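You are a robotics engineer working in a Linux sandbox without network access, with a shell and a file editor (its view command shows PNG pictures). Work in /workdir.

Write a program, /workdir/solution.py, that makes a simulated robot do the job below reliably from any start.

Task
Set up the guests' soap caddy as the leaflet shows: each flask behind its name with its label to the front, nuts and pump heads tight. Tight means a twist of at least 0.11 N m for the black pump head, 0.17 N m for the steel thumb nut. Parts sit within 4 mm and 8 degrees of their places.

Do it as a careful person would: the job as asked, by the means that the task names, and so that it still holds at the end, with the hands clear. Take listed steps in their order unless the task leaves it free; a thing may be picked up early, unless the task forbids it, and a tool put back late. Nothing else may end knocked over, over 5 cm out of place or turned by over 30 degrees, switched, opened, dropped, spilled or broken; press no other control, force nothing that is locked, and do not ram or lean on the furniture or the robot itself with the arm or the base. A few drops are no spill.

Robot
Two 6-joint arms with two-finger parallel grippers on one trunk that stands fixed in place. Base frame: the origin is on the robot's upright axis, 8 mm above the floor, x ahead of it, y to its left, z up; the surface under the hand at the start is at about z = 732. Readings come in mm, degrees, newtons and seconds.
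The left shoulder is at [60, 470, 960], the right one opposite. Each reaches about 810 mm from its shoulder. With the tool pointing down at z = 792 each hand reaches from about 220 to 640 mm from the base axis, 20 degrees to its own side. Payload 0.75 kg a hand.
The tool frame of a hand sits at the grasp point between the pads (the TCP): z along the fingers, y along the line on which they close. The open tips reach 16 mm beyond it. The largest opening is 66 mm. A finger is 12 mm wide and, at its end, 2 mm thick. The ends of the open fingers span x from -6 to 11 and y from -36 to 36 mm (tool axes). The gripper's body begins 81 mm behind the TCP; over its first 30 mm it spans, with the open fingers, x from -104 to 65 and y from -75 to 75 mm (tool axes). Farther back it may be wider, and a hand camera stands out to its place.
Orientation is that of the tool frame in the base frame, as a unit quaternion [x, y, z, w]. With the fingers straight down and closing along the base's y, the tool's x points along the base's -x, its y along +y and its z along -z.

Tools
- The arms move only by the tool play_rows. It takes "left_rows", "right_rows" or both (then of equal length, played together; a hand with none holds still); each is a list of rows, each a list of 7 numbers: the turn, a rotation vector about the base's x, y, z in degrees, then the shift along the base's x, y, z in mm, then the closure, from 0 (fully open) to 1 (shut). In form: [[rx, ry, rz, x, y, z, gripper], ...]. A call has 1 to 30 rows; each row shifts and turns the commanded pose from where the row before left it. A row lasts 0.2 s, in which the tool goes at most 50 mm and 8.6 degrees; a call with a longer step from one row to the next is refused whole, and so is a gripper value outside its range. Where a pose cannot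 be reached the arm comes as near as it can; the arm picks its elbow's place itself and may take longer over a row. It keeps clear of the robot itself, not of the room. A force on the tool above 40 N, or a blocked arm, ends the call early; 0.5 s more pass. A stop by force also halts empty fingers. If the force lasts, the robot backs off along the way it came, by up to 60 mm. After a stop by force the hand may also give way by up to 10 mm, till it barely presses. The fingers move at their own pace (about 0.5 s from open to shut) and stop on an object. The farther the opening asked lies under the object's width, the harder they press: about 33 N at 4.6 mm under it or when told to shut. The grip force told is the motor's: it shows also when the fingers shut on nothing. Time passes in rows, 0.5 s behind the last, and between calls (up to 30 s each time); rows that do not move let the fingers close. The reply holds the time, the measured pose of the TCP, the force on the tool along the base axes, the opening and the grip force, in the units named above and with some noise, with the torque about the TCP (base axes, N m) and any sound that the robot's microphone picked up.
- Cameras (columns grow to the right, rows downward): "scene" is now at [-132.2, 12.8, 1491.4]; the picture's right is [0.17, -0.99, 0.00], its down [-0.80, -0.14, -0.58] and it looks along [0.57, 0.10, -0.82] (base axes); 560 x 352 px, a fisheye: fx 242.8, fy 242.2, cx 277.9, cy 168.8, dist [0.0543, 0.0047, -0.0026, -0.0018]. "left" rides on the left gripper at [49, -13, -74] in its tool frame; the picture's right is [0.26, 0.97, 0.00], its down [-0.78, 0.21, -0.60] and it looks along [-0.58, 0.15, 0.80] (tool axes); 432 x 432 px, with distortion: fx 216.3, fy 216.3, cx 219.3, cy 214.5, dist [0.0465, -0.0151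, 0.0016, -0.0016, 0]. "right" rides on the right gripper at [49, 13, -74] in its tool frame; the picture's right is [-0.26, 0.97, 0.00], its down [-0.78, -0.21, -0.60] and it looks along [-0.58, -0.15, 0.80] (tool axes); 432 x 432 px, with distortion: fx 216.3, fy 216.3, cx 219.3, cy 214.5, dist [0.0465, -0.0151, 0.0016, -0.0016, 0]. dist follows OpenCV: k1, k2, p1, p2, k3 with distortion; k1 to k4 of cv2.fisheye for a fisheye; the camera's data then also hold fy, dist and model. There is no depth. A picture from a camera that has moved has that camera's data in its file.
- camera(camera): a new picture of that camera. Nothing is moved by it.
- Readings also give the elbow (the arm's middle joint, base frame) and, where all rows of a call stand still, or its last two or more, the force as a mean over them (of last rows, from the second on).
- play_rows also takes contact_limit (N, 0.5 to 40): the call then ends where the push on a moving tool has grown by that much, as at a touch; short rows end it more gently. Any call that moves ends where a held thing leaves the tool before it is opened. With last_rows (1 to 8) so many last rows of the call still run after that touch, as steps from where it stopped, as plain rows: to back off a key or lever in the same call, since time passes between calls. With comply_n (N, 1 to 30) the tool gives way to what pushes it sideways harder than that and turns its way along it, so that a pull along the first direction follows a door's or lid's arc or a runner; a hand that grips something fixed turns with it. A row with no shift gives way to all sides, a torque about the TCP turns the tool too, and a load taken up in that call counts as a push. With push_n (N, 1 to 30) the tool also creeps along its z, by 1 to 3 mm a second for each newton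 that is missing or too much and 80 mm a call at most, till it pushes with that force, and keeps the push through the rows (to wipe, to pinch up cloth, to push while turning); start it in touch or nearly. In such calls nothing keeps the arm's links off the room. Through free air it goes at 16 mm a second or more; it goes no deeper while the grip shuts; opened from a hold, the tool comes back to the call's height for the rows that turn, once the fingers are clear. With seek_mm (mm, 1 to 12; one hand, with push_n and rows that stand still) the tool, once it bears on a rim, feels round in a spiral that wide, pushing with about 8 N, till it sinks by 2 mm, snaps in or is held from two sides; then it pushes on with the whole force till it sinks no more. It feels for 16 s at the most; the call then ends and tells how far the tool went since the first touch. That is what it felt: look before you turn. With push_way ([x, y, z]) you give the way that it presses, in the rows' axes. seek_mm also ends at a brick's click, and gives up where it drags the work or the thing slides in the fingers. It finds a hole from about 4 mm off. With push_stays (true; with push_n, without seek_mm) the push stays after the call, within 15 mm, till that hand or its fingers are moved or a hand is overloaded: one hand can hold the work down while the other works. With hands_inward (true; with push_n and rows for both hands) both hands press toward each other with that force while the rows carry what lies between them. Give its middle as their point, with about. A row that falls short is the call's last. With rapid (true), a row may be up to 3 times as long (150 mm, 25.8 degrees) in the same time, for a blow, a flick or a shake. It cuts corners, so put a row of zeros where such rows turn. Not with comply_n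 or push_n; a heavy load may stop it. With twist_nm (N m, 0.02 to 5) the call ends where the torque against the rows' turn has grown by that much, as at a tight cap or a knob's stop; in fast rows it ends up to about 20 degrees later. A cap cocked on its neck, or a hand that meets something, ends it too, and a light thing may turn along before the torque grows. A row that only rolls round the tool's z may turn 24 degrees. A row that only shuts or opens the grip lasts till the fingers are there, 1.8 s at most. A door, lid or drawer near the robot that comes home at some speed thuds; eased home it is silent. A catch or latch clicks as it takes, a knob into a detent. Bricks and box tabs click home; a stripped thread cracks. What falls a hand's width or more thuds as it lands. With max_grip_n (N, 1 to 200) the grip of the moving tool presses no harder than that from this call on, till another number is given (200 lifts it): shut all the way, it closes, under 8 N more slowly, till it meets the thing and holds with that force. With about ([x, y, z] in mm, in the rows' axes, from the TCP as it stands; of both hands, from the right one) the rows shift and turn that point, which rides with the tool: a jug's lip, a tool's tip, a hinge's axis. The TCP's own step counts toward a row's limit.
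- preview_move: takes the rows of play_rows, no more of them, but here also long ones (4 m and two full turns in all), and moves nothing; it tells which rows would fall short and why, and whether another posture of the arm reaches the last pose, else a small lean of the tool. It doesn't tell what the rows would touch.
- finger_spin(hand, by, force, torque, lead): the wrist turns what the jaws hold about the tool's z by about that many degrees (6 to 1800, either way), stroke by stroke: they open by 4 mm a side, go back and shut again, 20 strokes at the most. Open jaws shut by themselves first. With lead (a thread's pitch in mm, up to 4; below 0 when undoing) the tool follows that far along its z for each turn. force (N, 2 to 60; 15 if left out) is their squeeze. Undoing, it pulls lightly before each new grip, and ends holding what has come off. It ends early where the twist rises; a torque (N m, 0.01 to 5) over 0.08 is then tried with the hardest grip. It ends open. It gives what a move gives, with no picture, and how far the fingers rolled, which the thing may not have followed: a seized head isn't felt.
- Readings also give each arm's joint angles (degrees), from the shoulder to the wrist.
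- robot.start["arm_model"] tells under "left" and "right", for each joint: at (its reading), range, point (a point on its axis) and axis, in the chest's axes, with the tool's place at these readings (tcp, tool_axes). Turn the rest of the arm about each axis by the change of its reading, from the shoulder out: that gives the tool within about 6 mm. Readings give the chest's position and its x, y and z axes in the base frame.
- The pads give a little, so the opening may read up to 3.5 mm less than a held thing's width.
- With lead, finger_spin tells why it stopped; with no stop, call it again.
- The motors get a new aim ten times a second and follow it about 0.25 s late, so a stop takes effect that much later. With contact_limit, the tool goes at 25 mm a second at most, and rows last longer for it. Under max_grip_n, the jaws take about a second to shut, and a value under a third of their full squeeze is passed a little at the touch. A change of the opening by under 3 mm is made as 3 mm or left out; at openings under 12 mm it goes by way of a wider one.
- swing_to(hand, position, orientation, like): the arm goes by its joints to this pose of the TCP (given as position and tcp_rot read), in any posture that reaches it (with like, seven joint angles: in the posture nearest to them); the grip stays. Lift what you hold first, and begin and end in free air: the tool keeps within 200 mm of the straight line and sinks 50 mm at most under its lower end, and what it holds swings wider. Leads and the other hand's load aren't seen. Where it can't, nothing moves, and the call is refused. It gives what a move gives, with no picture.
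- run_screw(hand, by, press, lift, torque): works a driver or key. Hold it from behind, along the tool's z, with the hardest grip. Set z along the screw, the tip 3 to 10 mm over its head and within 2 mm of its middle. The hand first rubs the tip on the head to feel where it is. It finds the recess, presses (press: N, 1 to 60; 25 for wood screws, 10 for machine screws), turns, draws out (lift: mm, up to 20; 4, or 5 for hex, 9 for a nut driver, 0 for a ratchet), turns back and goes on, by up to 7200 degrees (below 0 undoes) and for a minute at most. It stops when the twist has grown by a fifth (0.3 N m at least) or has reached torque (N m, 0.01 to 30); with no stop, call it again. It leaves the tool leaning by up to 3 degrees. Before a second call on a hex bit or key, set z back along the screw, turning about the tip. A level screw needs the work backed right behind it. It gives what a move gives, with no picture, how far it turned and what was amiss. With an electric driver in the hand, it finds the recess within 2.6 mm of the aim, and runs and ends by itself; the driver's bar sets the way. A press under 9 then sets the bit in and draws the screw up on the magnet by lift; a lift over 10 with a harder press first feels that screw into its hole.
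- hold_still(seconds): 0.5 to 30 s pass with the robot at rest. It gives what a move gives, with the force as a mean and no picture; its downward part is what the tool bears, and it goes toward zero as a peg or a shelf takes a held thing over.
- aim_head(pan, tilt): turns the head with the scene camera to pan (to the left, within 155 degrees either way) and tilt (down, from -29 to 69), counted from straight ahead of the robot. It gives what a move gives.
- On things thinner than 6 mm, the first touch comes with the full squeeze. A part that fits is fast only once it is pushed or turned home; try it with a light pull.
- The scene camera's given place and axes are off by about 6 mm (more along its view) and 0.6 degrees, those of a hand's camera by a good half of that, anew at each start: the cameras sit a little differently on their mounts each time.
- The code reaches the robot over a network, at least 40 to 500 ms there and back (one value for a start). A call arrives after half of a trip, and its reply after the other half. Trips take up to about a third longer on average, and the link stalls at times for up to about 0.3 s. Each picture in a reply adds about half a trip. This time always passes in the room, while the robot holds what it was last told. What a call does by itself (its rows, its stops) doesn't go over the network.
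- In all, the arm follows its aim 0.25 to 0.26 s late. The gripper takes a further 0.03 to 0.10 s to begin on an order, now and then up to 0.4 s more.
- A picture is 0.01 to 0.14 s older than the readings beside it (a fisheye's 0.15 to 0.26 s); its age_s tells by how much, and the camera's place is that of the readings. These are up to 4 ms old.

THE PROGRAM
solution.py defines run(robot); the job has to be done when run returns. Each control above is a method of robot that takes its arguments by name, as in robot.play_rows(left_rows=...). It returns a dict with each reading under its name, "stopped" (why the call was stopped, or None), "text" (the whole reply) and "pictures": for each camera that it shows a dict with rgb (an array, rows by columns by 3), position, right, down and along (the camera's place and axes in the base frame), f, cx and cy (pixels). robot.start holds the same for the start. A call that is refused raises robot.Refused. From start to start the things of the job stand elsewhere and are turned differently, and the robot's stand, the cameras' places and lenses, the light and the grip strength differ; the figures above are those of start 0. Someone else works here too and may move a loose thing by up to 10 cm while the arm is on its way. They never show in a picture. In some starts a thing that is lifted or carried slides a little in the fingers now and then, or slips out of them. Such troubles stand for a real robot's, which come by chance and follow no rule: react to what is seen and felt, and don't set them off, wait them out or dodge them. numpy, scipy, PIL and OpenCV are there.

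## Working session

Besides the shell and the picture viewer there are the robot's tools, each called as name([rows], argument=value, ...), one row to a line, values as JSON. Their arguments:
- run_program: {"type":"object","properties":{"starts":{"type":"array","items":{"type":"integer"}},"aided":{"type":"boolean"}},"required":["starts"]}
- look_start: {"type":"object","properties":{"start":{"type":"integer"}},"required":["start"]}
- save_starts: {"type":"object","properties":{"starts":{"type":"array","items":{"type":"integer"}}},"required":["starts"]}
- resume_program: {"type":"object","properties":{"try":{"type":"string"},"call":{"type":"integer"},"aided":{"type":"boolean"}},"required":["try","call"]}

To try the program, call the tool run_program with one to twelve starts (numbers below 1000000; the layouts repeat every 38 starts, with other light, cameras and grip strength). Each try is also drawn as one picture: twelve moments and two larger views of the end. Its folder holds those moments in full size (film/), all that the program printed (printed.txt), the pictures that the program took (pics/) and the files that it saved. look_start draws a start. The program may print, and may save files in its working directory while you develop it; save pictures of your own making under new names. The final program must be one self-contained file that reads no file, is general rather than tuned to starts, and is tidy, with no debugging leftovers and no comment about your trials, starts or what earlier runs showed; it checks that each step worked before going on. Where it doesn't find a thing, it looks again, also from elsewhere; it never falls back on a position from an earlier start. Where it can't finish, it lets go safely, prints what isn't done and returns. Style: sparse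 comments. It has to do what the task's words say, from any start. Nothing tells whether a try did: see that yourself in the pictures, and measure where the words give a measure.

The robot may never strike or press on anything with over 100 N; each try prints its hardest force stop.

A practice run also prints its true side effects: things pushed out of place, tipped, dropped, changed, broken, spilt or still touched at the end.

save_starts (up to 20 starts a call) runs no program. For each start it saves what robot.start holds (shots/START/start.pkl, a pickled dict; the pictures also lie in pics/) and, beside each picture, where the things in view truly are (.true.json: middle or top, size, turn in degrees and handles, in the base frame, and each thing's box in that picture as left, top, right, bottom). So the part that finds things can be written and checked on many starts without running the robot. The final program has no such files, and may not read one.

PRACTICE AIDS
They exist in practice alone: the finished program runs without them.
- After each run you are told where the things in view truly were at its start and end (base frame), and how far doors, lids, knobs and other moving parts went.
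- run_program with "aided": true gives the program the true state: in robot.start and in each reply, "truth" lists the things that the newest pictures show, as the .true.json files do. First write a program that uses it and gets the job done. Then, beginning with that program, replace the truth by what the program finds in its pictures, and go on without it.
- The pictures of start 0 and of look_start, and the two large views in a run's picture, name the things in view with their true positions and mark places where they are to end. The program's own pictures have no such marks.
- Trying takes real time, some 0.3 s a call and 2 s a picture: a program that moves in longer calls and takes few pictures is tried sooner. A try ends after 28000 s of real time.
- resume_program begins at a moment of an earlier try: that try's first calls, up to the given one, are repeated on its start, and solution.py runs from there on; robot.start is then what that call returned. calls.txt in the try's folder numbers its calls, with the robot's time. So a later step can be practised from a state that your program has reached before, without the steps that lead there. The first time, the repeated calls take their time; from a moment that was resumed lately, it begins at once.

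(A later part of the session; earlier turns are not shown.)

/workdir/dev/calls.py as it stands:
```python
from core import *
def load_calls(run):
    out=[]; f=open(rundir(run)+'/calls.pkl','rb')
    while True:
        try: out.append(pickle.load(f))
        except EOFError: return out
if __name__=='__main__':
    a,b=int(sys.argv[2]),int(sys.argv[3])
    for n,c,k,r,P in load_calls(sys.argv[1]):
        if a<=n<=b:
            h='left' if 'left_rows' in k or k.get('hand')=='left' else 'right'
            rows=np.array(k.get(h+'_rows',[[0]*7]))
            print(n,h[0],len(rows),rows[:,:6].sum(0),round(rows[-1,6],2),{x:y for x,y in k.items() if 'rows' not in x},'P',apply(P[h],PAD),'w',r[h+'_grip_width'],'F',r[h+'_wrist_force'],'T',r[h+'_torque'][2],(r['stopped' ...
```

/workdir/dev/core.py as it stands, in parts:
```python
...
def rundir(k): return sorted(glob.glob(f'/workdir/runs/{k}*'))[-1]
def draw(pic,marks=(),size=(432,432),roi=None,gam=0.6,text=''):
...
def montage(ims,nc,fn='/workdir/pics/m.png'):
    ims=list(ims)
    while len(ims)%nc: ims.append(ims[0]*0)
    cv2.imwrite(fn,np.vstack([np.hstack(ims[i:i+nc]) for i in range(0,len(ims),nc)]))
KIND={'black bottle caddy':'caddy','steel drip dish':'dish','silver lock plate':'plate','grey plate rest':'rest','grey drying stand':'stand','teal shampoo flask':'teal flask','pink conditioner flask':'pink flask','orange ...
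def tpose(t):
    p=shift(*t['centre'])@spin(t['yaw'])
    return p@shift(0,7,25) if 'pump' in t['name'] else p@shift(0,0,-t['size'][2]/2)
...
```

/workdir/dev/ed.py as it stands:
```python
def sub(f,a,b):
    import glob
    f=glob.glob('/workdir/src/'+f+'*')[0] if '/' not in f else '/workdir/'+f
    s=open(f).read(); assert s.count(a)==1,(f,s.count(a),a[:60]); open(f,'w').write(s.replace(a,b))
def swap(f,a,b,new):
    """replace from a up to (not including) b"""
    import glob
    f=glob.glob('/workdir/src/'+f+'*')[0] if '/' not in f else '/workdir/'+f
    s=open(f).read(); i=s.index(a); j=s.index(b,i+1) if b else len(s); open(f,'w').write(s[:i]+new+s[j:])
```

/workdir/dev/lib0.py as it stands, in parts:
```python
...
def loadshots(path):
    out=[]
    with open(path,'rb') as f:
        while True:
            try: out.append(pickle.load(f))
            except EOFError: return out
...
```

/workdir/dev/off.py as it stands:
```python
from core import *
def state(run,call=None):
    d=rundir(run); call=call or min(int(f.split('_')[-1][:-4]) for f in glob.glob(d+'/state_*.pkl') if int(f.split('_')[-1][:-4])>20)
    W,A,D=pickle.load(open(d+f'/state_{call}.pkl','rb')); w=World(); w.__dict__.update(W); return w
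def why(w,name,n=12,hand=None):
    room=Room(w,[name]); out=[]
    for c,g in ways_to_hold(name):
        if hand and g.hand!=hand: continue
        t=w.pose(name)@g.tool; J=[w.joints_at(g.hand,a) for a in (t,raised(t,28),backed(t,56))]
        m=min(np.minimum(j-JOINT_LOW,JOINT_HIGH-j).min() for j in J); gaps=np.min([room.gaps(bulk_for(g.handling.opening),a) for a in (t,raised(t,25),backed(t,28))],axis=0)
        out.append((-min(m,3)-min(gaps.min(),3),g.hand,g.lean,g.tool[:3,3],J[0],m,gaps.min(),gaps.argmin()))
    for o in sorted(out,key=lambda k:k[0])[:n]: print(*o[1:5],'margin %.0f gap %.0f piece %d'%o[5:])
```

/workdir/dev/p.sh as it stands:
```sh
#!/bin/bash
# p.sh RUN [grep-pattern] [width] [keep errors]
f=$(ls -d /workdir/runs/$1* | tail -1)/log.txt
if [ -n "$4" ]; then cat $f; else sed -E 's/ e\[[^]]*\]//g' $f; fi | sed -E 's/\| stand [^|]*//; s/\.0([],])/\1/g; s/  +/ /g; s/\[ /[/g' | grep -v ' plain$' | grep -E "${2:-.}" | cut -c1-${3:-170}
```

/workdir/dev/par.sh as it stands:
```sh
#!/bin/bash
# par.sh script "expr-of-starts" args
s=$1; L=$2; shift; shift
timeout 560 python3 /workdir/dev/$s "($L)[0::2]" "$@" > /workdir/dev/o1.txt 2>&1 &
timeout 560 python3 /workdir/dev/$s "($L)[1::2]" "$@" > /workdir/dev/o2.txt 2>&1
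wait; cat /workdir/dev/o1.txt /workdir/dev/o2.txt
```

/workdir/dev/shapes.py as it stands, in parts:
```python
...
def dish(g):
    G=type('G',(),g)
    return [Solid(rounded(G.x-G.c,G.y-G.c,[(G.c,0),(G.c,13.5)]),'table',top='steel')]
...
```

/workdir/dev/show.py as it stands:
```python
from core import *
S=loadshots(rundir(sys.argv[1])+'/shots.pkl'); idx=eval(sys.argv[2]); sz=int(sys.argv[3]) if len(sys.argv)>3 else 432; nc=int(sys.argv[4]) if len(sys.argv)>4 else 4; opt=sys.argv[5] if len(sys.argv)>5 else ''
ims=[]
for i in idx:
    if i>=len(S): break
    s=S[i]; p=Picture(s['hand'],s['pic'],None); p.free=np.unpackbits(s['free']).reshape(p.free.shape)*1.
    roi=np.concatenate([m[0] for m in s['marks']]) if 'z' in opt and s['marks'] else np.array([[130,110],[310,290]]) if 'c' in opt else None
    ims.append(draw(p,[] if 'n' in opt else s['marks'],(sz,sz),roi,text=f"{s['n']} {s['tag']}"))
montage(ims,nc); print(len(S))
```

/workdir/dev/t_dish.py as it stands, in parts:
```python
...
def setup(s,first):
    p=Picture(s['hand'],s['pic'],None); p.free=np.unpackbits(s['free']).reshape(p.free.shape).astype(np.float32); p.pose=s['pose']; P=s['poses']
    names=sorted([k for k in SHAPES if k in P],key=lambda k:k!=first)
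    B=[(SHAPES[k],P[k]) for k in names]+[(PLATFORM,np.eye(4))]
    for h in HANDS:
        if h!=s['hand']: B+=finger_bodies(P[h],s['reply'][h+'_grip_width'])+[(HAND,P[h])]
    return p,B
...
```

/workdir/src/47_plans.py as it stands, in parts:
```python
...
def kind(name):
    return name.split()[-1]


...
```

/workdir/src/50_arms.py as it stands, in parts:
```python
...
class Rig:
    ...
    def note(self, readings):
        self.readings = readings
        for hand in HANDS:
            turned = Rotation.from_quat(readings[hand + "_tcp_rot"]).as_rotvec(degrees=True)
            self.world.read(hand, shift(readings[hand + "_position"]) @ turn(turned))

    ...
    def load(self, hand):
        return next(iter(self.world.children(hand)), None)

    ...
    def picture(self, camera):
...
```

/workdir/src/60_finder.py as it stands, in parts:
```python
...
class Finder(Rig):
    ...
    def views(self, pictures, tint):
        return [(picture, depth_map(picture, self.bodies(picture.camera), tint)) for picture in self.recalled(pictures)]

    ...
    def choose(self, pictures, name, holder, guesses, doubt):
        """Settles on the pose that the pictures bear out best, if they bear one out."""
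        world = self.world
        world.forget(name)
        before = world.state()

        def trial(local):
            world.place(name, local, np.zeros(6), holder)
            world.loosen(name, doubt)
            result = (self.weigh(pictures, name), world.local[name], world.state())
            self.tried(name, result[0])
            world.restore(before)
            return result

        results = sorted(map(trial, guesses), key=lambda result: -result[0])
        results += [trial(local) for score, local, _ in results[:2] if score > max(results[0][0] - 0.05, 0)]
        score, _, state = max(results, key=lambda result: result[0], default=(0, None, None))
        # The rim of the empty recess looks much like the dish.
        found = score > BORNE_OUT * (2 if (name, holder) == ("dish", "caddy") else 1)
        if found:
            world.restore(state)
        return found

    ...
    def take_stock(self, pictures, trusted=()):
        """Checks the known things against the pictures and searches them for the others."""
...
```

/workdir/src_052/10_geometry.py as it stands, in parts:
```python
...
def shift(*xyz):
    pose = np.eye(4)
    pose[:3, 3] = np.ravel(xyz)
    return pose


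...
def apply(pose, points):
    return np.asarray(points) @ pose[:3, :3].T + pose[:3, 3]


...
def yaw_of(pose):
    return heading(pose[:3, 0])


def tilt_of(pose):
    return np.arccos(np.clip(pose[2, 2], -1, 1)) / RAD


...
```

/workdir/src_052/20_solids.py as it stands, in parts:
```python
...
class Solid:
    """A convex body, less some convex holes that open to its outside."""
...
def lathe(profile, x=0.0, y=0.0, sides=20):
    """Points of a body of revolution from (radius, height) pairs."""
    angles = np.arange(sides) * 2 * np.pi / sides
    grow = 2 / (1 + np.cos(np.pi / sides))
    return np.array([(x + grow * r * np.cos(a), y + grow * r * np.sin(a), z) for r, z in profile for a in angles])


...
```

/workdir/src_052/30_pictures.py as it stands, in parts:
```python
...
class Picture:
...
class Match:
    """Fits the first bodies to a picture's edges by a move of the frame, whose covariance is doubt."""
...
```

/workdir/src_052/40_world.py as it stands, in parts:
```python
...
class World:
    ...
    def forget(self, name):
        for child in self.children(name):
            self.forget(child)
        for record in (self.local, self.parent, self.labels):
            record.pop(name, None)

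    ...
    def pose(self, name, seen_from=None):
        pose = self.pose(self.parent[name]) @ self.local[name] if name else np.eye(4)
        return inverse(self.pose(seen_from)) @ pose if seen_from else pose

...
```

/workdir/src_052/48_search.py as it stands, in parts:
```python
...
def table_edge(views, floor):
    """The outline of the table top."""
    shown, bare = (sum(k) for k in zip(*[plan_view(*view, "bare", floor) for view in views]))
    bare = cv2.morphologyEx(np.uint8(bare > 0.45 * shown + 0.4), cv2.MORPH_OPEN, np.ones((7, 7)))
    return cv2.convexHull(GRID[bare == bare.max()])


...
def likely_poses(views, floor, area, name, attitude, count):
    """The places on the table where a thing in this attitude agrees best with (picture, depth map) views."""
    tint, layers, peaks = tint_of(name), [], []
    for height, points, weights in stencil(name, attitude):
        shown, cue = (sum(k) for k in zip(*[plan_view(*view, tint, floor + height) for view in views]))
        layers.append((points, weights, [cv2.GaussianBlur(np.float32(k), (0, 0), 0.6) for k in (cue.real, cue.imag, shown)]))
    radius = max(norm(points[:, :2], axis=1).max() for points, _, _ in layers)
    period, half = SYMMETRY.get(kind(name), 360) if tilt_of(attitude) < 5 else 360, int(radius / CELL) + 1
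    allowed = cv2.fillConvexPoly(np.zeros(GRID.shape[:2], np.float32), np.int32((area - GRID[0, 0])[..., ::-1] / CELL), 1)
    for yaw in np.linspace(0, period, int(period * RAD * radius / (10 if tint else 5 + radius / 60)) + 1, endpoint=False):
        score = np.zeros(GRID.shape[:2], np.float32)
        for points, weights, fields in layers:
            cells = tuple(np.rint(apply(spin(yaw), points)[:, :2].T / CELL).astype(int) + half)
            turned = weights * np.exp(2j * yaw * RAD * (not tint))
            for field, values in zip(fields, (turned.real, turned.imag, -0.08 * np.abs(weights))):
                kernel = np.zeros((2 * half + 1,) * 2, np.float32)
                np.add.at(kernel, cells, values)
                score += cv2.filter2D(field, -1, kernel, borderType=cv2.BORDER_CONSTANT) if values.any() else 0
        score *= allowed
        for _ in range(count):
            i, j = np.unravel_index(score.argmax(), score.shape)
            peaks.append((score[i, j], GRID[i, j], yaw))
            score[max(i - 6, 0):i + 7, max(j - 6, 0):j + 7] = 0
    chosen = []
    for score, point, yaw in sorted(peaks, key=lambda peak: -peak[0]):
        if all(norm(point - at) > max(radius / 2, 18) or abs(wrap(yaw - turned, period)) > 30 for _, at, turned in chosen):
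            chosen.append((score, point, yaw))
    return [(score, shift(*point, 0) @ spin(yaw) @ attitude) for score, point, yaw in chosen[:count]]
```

View /workdir/pics/m.png

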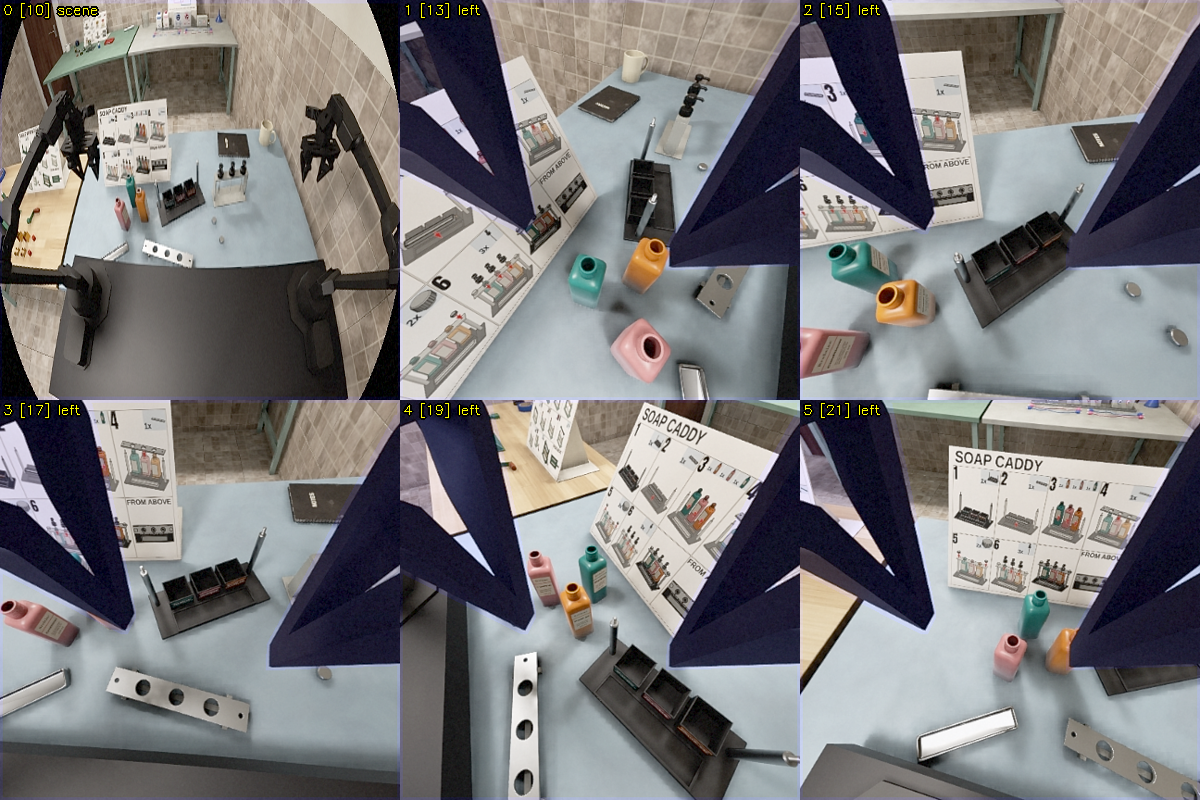

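```bash
cd /workdir/dev; cat >> off.py <<'E'
class Off(Job):
    def __init__(self,run,call=None):
        d=rundir(run); self.dir=d; cs=sorted(int(f.split('_')[-1][:-4]) for f in glob.glob(d+'/state_*.pkl')); call=call or cs[0]
        self.S=[s for s in loadshots(d+'/shots.pkl') if int(s['tag'][1:].split(']')[0])>call]
        class R: start=self.S[0]['reply']
        super().__init__(R); W,A,D=pickle.load(open(d+f'/state_{call}.pkl','rb')); self.world.__dict__.update(W); self.__dict__.update(D); self.scores=[]; self.txt=[]
    def snap(self,camera): return Picture(camera,self.cur['pic'],self.readings)
    def pics(self,S):
        out=[]
        for s in S: self.cur=s; self.note(s['reply']); out.append(self.picture(s['hand']))
        self.T={t['name']+str(np.round(np.array(t['centre'])/20)):t for s in S for t in s['truth'] or []}.values()
        return out
    def tour_pics(self):
        i=next(k for k,s in enumerate(self.S) if s['hand']=='scene'); j=next((k for k,s in enumerate(self.S) if k>i and (s['tag'].split()[2:] or s['hand']=='scene')),None)
        return self.pics(self.S[i:j])
    def tried(self,name,v): self.scores.append((v,self.world.pose(name)[:3,3]))
    def search(self,pics,name):
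        self.scores=[]; ok=super().search(pics,name); w=self.world
        if not self.scores: return ok
        v,p=max(self.scores,key=lambda k:k[0]); o=[k for k,q in self.scores if norm(p-q)>25]
        c=[tpose(t) for t in self.T if KIND.get(t['name'],'?') in name]; e=min([norm(k[:3,3]-p) for k in c],default=0)
        self.txt.append(f'{name[:2] if name in FLASKS else kind(name)[:2]} {v*100:.0f}'+(f'/{max(o)*100:.0f}' if o else '')+('' if ok else ' NO')+(f' e{e:.0f}' if e>14 else '')); return ok
E
cat > t_f2.py <<'E'
from off import *
for run in eval(sys.argv[1]):
    j=Off(run); t0=time.time(); j.take_stock(j.tour_pics()); print(run,'|'.join(j.txt),f'{time.time()-t0:.0f}s',flush=True)
E
timeout 300 python3 -c "
from off import *
j=Off('053_start391'); P=j.tour_pics(); j.take_stock(P); w=j.world; w.forget('dish'); print(w.table_edge[:,0])
for s,l in likely_poses(j.views(P,None),w.pose('table')[2,3],w.table_edge,'dish',np.eye(4),8): print(round(float(s),2),l[:2,3],round(yaw_of(l)))
" | tr '\n' ' '
```

```text
[[ 894. -396.]  [ 885. -258.]  [ 873.  -99.]  [ 864.   15.]  [ 861.   45.]  [ 849.  150.]  [ 846.  174.]  [ 843.  189.]  [ 591.  771.]  [ 537.  777.]  [ 450.  777.]  [ 369.  774.]  [ 258.  765.]  [ 225.  762.]  [ 204.  744.]  [ 177.  720.]  [ 159.  702.]  [ 159.  111.]  [ 165. -144.]  [ 168. -216.]  [ 189. -501.]  [ 195. -576.]  [ 201. -639.]  [ 204. -645.]  [ 207. -648.]  [ 225. -648.]  [ 273. -645.]  [ 696. -609.]  [ 744. -603.]  [ 804. -591.]  [ 894. -429.]] 2.98 [ 852. -258.] 90 2.39 [ 855. -303.] 94 2.06 [ 819. -216.] 86 1.85 [405. 117.] 116 1.81 [ 432. -207.] 99 1.78 [ 762. -147.] 0 1.71 [435.  48.] 111 1.69 [ 858. -195.] 81 
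```

```bash
cd /workdir/dev; cat > e5.py <<'E'
from ed import *
sub('48','''        layers.append((points, weights, [cv2.GaussianBlur(np.float32(k), (0, 0), 0.6) for k in (cue.real, cue.imag, shown)]))
''','''        fields = np.float32([cue.real, cue.imag, shown] / (shown + 1.5) ** (0.3 if tint else 1))
        layers.append((points, weights, [cv2.GaussianBlur(field, (0, 0), 0.6) for field in fields]))
''')
sub('60','''        # The rim of the empty recess looks much like the dish.
        found = score > BORNE_OUT * (2 if (name, holder) == ("dish", "caddy") else 1)
''','''        # Any two long edges, such as those of the empty recess, look somewhat like the dish.
        found = score > BORNE_OUT * (2 if name == "dish" and holder not in HANDS else 1)
''')
E
python3 e5.py; ./par.sh t_f2.py "['053_start%d'%k for k in (391,392,393,394,396,398)]+['052_start%d'%k for k in (380,381,382,383,384,385)]"
```

```text
053_start391 ca 22/-5|te 24|pi 31|or 32|pl 40|di 39/12|le 31|st 32|pu 34|pu 31|pu 35|nu 35/33|nu 33 66s
053_start393 ca 18/-5|te 16|pi 29|or 27|pl 37|di 39|le 19|st 30|pu 28|pu 22|pu 24|nu 35/32|nu 32 64s
053_start396 ca 24/-1|te 28|pi 34|or 32|pl 39|di 38|le 33|st 29/-18|pu 20|pu 19|pu 29|nu 34/30|nu 31 65s
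052_start380 ca 25/-6|te 24|pi 28|or 28|pl 40|di 39|le 18/-15|st 31|pu 33|pu 31|pu 30|nu 34/33|nu 33 64s
052_start382 ca 15/-6|te 28 e25|pi 30 e22|or 29 e20|pl 39 e17|di 29/13 e21|le 25|st 29 e14|pu 20 e15|pu 17 e16|pu 26 e17|nu 31/31 e14|nu 31 66s
052_start384 ca 20/-9|te 18|pi 25|or 30|pl 40|di 40|le 24|st 28|pu 27|pu 24|pu 21|nu 32/30|nu 30 66s
053_start392 ca 23/-2|te 29|pi 34|or 30|pl 40|di 41|le 17/-19|st 33|pu 24|pu 28|pu 32|nu 35/33|nu 33 65s
053_start394 ca 19/-0|te 27|pi 30|or 30|pl 41|di 41|le 18|st 30|pu 25|pu 26|pu 26|nu 36/31|nu 32 65s
053_start398 ca 24/-4|te 29|pi 30|or 32|pl 41|di 39|le 24/-16|st 26|pu 23|pu 20|pu 30|nu 35/35|nu 36 65s
052_start381 ca 19/-7|te 27|pi 31|or 31|pl 37|di 42|le 30|st 31|pu 28|pu 26|pu 30|nu 34/33|nu 33 65s
052_start383 ca 21/-4|te 24|pi 30|or 32|pl 40|di 41|le 30|st 29|pu 17|pu 18|pu 23|nu 32/30|nu 30 66s
052_start385 ca 23/-8|te 21|pi 30|or 28|pl 38|di 40|le 23|st 32|pu 32|pu 32|pu 33|nu 35/27|nu 27 66s
```

```bash
cd /workdir/dev; cat > t_slip3.py <<'E'
from core import *
from calls import load_calls
for d in sorted(sum([glob.glob(f'/workdir/runs/{k}*') for k in sys.argv[1:]],[])):
    S=loadshots(d+'/shots.pkl'); seq={}
    C=load_calls(os.path.basename(d))
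    opens={h:[c[0] for c in C if h+'_rows' in c[2] and c[2][h+'_rows'][-1][6]<1] for h in HANDS}
    for s in S:
        call=int(s['tag'][1:].split(']')[0]); h=s['hand']; name=' '.join(s['tag'].split()[2:])
        if h not in HANDS or s['reply'][h+'_grip_force']<10 or not name: continue
        tool=s['poses'][h]; key=(name,h,sum(k<call for k in opens[h]))
        T=[t for t in s['truth'] or [] if KIND.get(t['name'],'?') in name]
        if not T: continue
        t=min(T,key=lambda t:norm(tool[:2,3]-t['centre'][:2]))
        seq.setdefault(key,[]).append((t['centre'][2]-apply(tool,PAD)[2],t['tilt']))
    print(os.path.basename(d)[-3:],' | '.join(kind(k[0])[:2]+' '+','.join(f'{z-v[0][0]:.0f}' for z,t in v[1:4])+' t'+','.join(str(t) for z,t in v[:2]) for k,v in seq.items() if len(v)>1))
E
timeout 550 python3 t_slip3.py 052 2>&1 | tail -30
```

```text
380 di -1,-1 t0,0 | di 2,0,-2 t1,2 | di -1,-1 t1,2 | di -1,-2,-3 t0,2 | di 1,0,-0 t1,2 | fl -1,-0,-0 t0,1 | fl -0,0,1 t0,0 | fl 1,0 t1,1 | fl -0,1,0 t0,1 | pl 0,-0,0 t0,0 | nu 0,-0 t0,4 | nu -1,-1,-0 t1,2 | nu 1,1,1 t0,3 | pu -1,-1,-1 t0,0 | pu -0,0,1 t0,1 | pu -1,-1,-3 t0,1 | pu -1,-1,-0 t1,2 | pu -3,-3,-3 t0,1
381 di 3,3,3 t0,0 | di 1,1,-0 t4,4 | fl 1,1,1 t0,2 | fl -1,-0,0 t0,1 | fl 1,1,1 t1,0 | pl 0,-0,0 t1,1 | nu -2,-2,-1 t0,1 | nu -3,-3,-3 t1,5 | pu -2,-2,-1 t0,2 | pu -2,-3,-2 t0,1 | pu -3,-3,-3 t0,1
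382 di 1,-0,0 t0,2
383 
384 di 3,2,2 t0,0 | fl 2,1,1 t0,1 | fl 0,1,2 t0,1 | fl 2,3,3 t1,1
385 di 2,4,3 t0,2 | di 3,3,3 t1,1 | fl 2,1,1 t0,2 | fl -1,0,-0 t0,2 | fl -1,-1,-0 t0,1 | pl -1,-1,0 t0,2
386 di 1,2,1 t0,2 | di -0,-2,-2 t6,6 | fl 0,1,1 t0,1 | fl 0,1,1 t1,1 | fl 1,1,1 t1,1 | pl -6,-6,-6 t0,3 | nu -1,-1,-1 t0,1 | nu -1,-1,-1 t1,4 | pu -0,-0,1 t0,1 | pu -3,-3,59 t7,5
388 di 2,2,3 t0,5 | di -0,-2,-2 t9,9 | fl -0,1,1 t0,2 | fl -1,-0,1 t0,2 | fl 2,2,1 t0,1 | pl 2,2,2 t0,1 | nu -3,-4,-4 t0,5 | nu 2,1,1 t0,5 | pu 0,0,-0 t0,1 | pu -1,0,-0 t0,1 | pu -4,-4,-3 t0,1
389 di 1,2,2 t0,1 | fl 0,3,3 t0,1 | fl 0,2,1 t0,0 | fl 2,1,2 t0,0 | pl 1,0,1 t0,1 | nu 1,0,1 t1,8 | nu 1,1,1 t0,5 | pu -2,-3,-2 t0,1 | pu -2,-2,-2 t0,1 | pu -2,-1,-3 t0,0
390 di 1,-1,-1 t0,2 | fl 0,1 t1,1 | fl 1,-1,-0 t1,0 | fl 3,2,2 t0,0 | fl 1,2,1 t0,0 | pl 1,0,0 t0,1 | nu -3,-4,-4 t1,0 | nu -1,-1,-1 t0,4 | pu -0,-1,-1 t0,1 | pu 1,1,2 t0,0 | pu -0,-0,-1 t0,2 | pu -2,-2,-3 t0,2
```

```bash
cd /workdir; dev/p.sh 052_start389 . 220 e | grep -A22 -m1 '== .*nut' | sed -E 's/caddy ([0-9./]+) [^|]*\|/c \1/; s/\| (teal|pink|orange)[^|]*//g; s/(teal f|pink f|orange) [^|]*\|//' | cut -c1-130
```

```text
== [346] first nut right lean 10 w23 to caddy cost 0.1 [112. 25.2 143. ] -150 True
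#108 [351] right c 0.60/265/4.2 first 0.60/204/1.7 e[104.4 1.1 1.3 -4.1]
#109 [353] right c 0.64/210/1.4 first 0.61/212/0.8 e[103.9 1.2 1.4 -4.2]
#110 [355] right c 0.80/120/1.0 first 0.57/232/0.8 e[103.3 1.1 1.7 -4.2]
Setback at the right thumb nut: the grip missed the first nut
** CHECKPOINT 363 t 565.4 cpu 92 recover
** CHECKPOINT 391 t 613.5 cpu 95 recovered
== [391] first nut right lean 10 w23 to caddy cost 0.1 [112. 25.2 143. ] -150 True
#122 [394] right c 0.59/265/3.7 first 0.60/210/1.5 e[103.2 0.1 2. -3.3]
#123 [396] right c 0.68/195/2.8 first 0.60/214/1.0 e[103.1 0.1 2.2 -3.2]
#124 [398] right c 0.81/120/1.4 first 0.58/238/0.7 e[103. 0.2 2.2 -3.2]
#125 [402] right c 0.59/120/1.0 first 0.80/159/3.4 e[102.8 0.6 1.8 -1.2]
#126 [406] right c 0.50/400/2.6 plate 0.73/424/4.7 | first 0.73/160/0.8 e[102.9 4.4 -1.6 -2.4]
#127 [407] left c 0.49/500/1.5 plate 0.71/220/3.8 | first 0.57/51/1.2 e[103. 4.3 -1.6 -2.7]
#128 [409] right c 0.49/350/1.1 plate 0.71/422/1.4 | first 0.75/159/0.7 e[102.4 4.6 -1.5 -1.8]
#129 [410] left c 0.47/460/1.0 plate 0.70/224/1.9 | first 0.53/50/1.2 e[102.5 4.8 -1.4 -2.2]
#130 [412] right c 0.53/355/1.4 plate 0.72/404/1.1 | first 0.72/165/0.7 e[102.6 4.3 -0.6 -2.4]
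#131 [413] left c 0.47/457/0.7 plate 0.68/196/1.5 | first 0.50/51/1.5 e[102.7 4.5 -0.4 -2.9]
 step [0.1 -0.8 -0.4 -11.2]
 step [0.2 -0.5 -0.2 -9. ]
 step [-0.2 -0.8 -0.4 -6.9]
 step [-0. 0. 0.1 -4.2]
 step [-0.2 -0.2 -0.2 -3.1]
```

```bash
cd /workdir/dev; python3 show.py 052_start389 "[124,125,126,130,131,127]" 420 3 c
```

```text
240
```

View /workdir/pics/m.png

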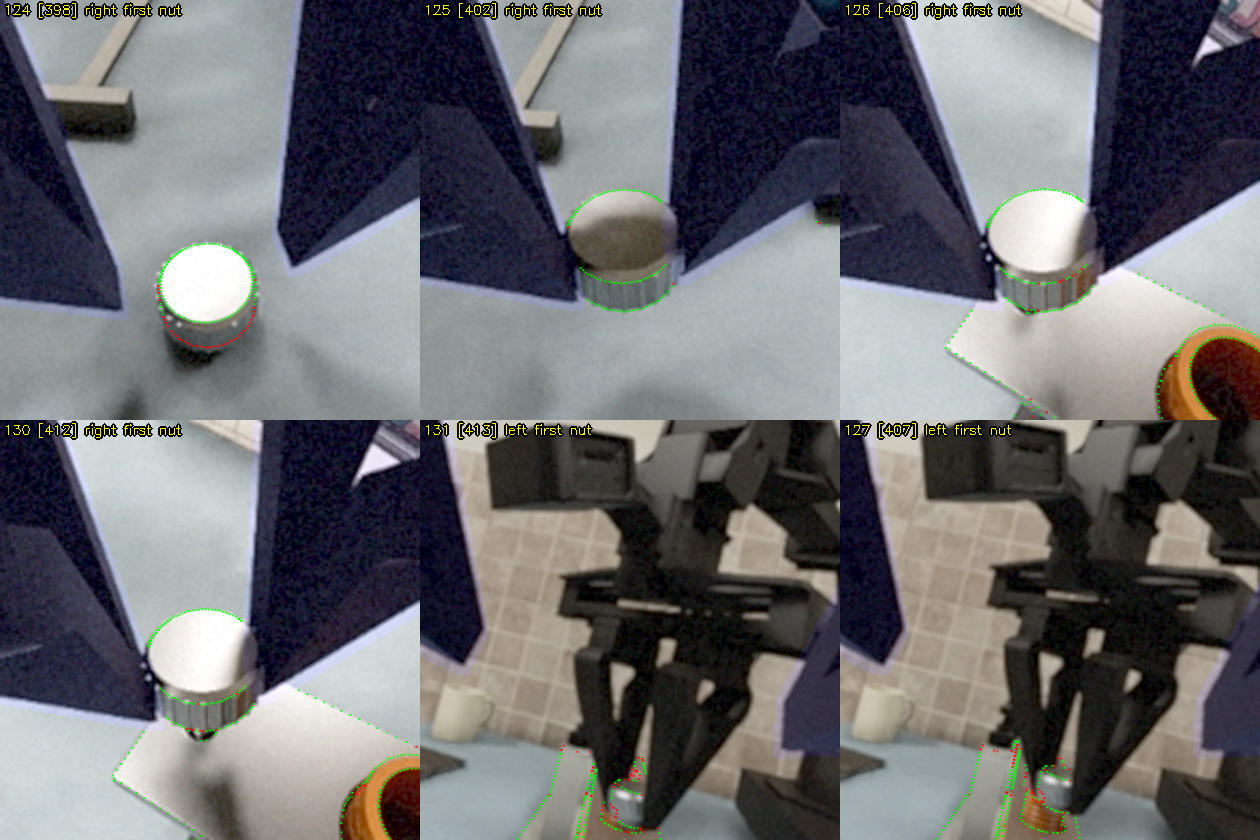

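```bash
cd /workdir/dev; cat > t_nut.py <<'E'
from t_dish import *
cases=[]; tab=[]
for st in (380,381,386,388,389,390):
    S=loadshots(rundir(f'052_start{st}')+'/shots.pkl')
    for a,s in zip(S,S[1:]):
        name=' '.join(s['tag'].split()[2:]); h=s['hand']
        if name in NUTS and h in HANDS and s['reply'][h+'_grip_force']>10 and a['reply'][h+'_grip_force']<10 and s['poses'][name][2,3]<800:
            p,B=setup(s,name); g=shift(s['poses'][name][:3,3]); cases.append((p,B,g))
            p,B=setup(a,name); tab.append((p,B,shift(a['poses'][name][:3,3])))
print(len(cases))
def model(lo,band,rt,rb=11.5): return [Solid(lathe([(11.5,lo),(11.5,band)]),'knurl'),Solid(lathe([(rb,band),(rt,16)]),'post',top='silver'),Solid(lathe([(7.3,0),(7.3,lo+.5)]),'knurl')]
def ev(m,C,tilt=.3):
    R=[Match(p,[(m,g)]+B[1:],g,np.diag(vec(tilt,tilt,.1,1.5,1.5,2)**2)) for p,B,g in C]
    return np.mean([r.score for r in R]),np.mean([r.pose[2,3]-c[2][2,3] for r,c in zip(R,C)]),np.mean([tilt_of(r.pose) for r in R]),R
print('old',ev(SHAPES['first nut'],cases)[:3],ev(SHAPES['first nut'],cases,3)[:3],ev(SHAPES['first nut'],tab)[:3])
res=[(ev(model(*k),cases)[0],k) for k in itertools.product((3,4,5,6),(13,13.7,14.4),(10.3,10.8,11.3))]
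for s,k in sorted(res)[::-1][:5]: print(k,np.round(ev(model(*k),cases)[:3],2).tolist(),np.round(ev(model(*k),cases,3)[:3],2).tolist(),np.round(ev(model(*k),tab)[:3],2).tolist())
k=max(res)[1]; R=ev(model(*k),cases)[3]
montage([draw(c[0],[(r.outline.pixels,r.agreement)],(300,300),r.outline.pixels) for c,r in list(zip(cases,R))[::2]][:8],4)
E
timeout 550 python3 t_nut.py
```

```text
13
old (np.float64(0.6582764771544974), np.float64(-0.006790825975031112), np.float64(0.32009604105609696)) (np.float64(0.7546315757156509), np.float64(0.22179494769882416), np.float64(3.869210812311412)) (np.float64(0.5827853541285737), np.float64(-0.48598532240475834), np.float64(0.2301214309219568))
(5, 14.4, 10.3) [0.69, 0.47, 0.22] [0.69, 0.53, 1.56] [0.52, 0.16, 0.19]
(6, 14.4, 10.3) [0.68, 0.96, 0.31] [0.68, 1.14, 1.58] [0.51, 0.07, 0.19]
(4, 14.4, 10.3) [0.66, 0.03, 0.32] [0.68, -0.03, 2.35] [0.51, 0.58, 0.19]
(5, 14.4, 10.8) [0.66, -0.64, 0.27] [0.65, -0.22, 2.78] [0.51, -1.01, 0.22]
(5, 13.7, 10.3) [0.65, 0.52, 0.27] [0.66, 0.54, 1.31] [0.51, 0.15, 0.18]
```

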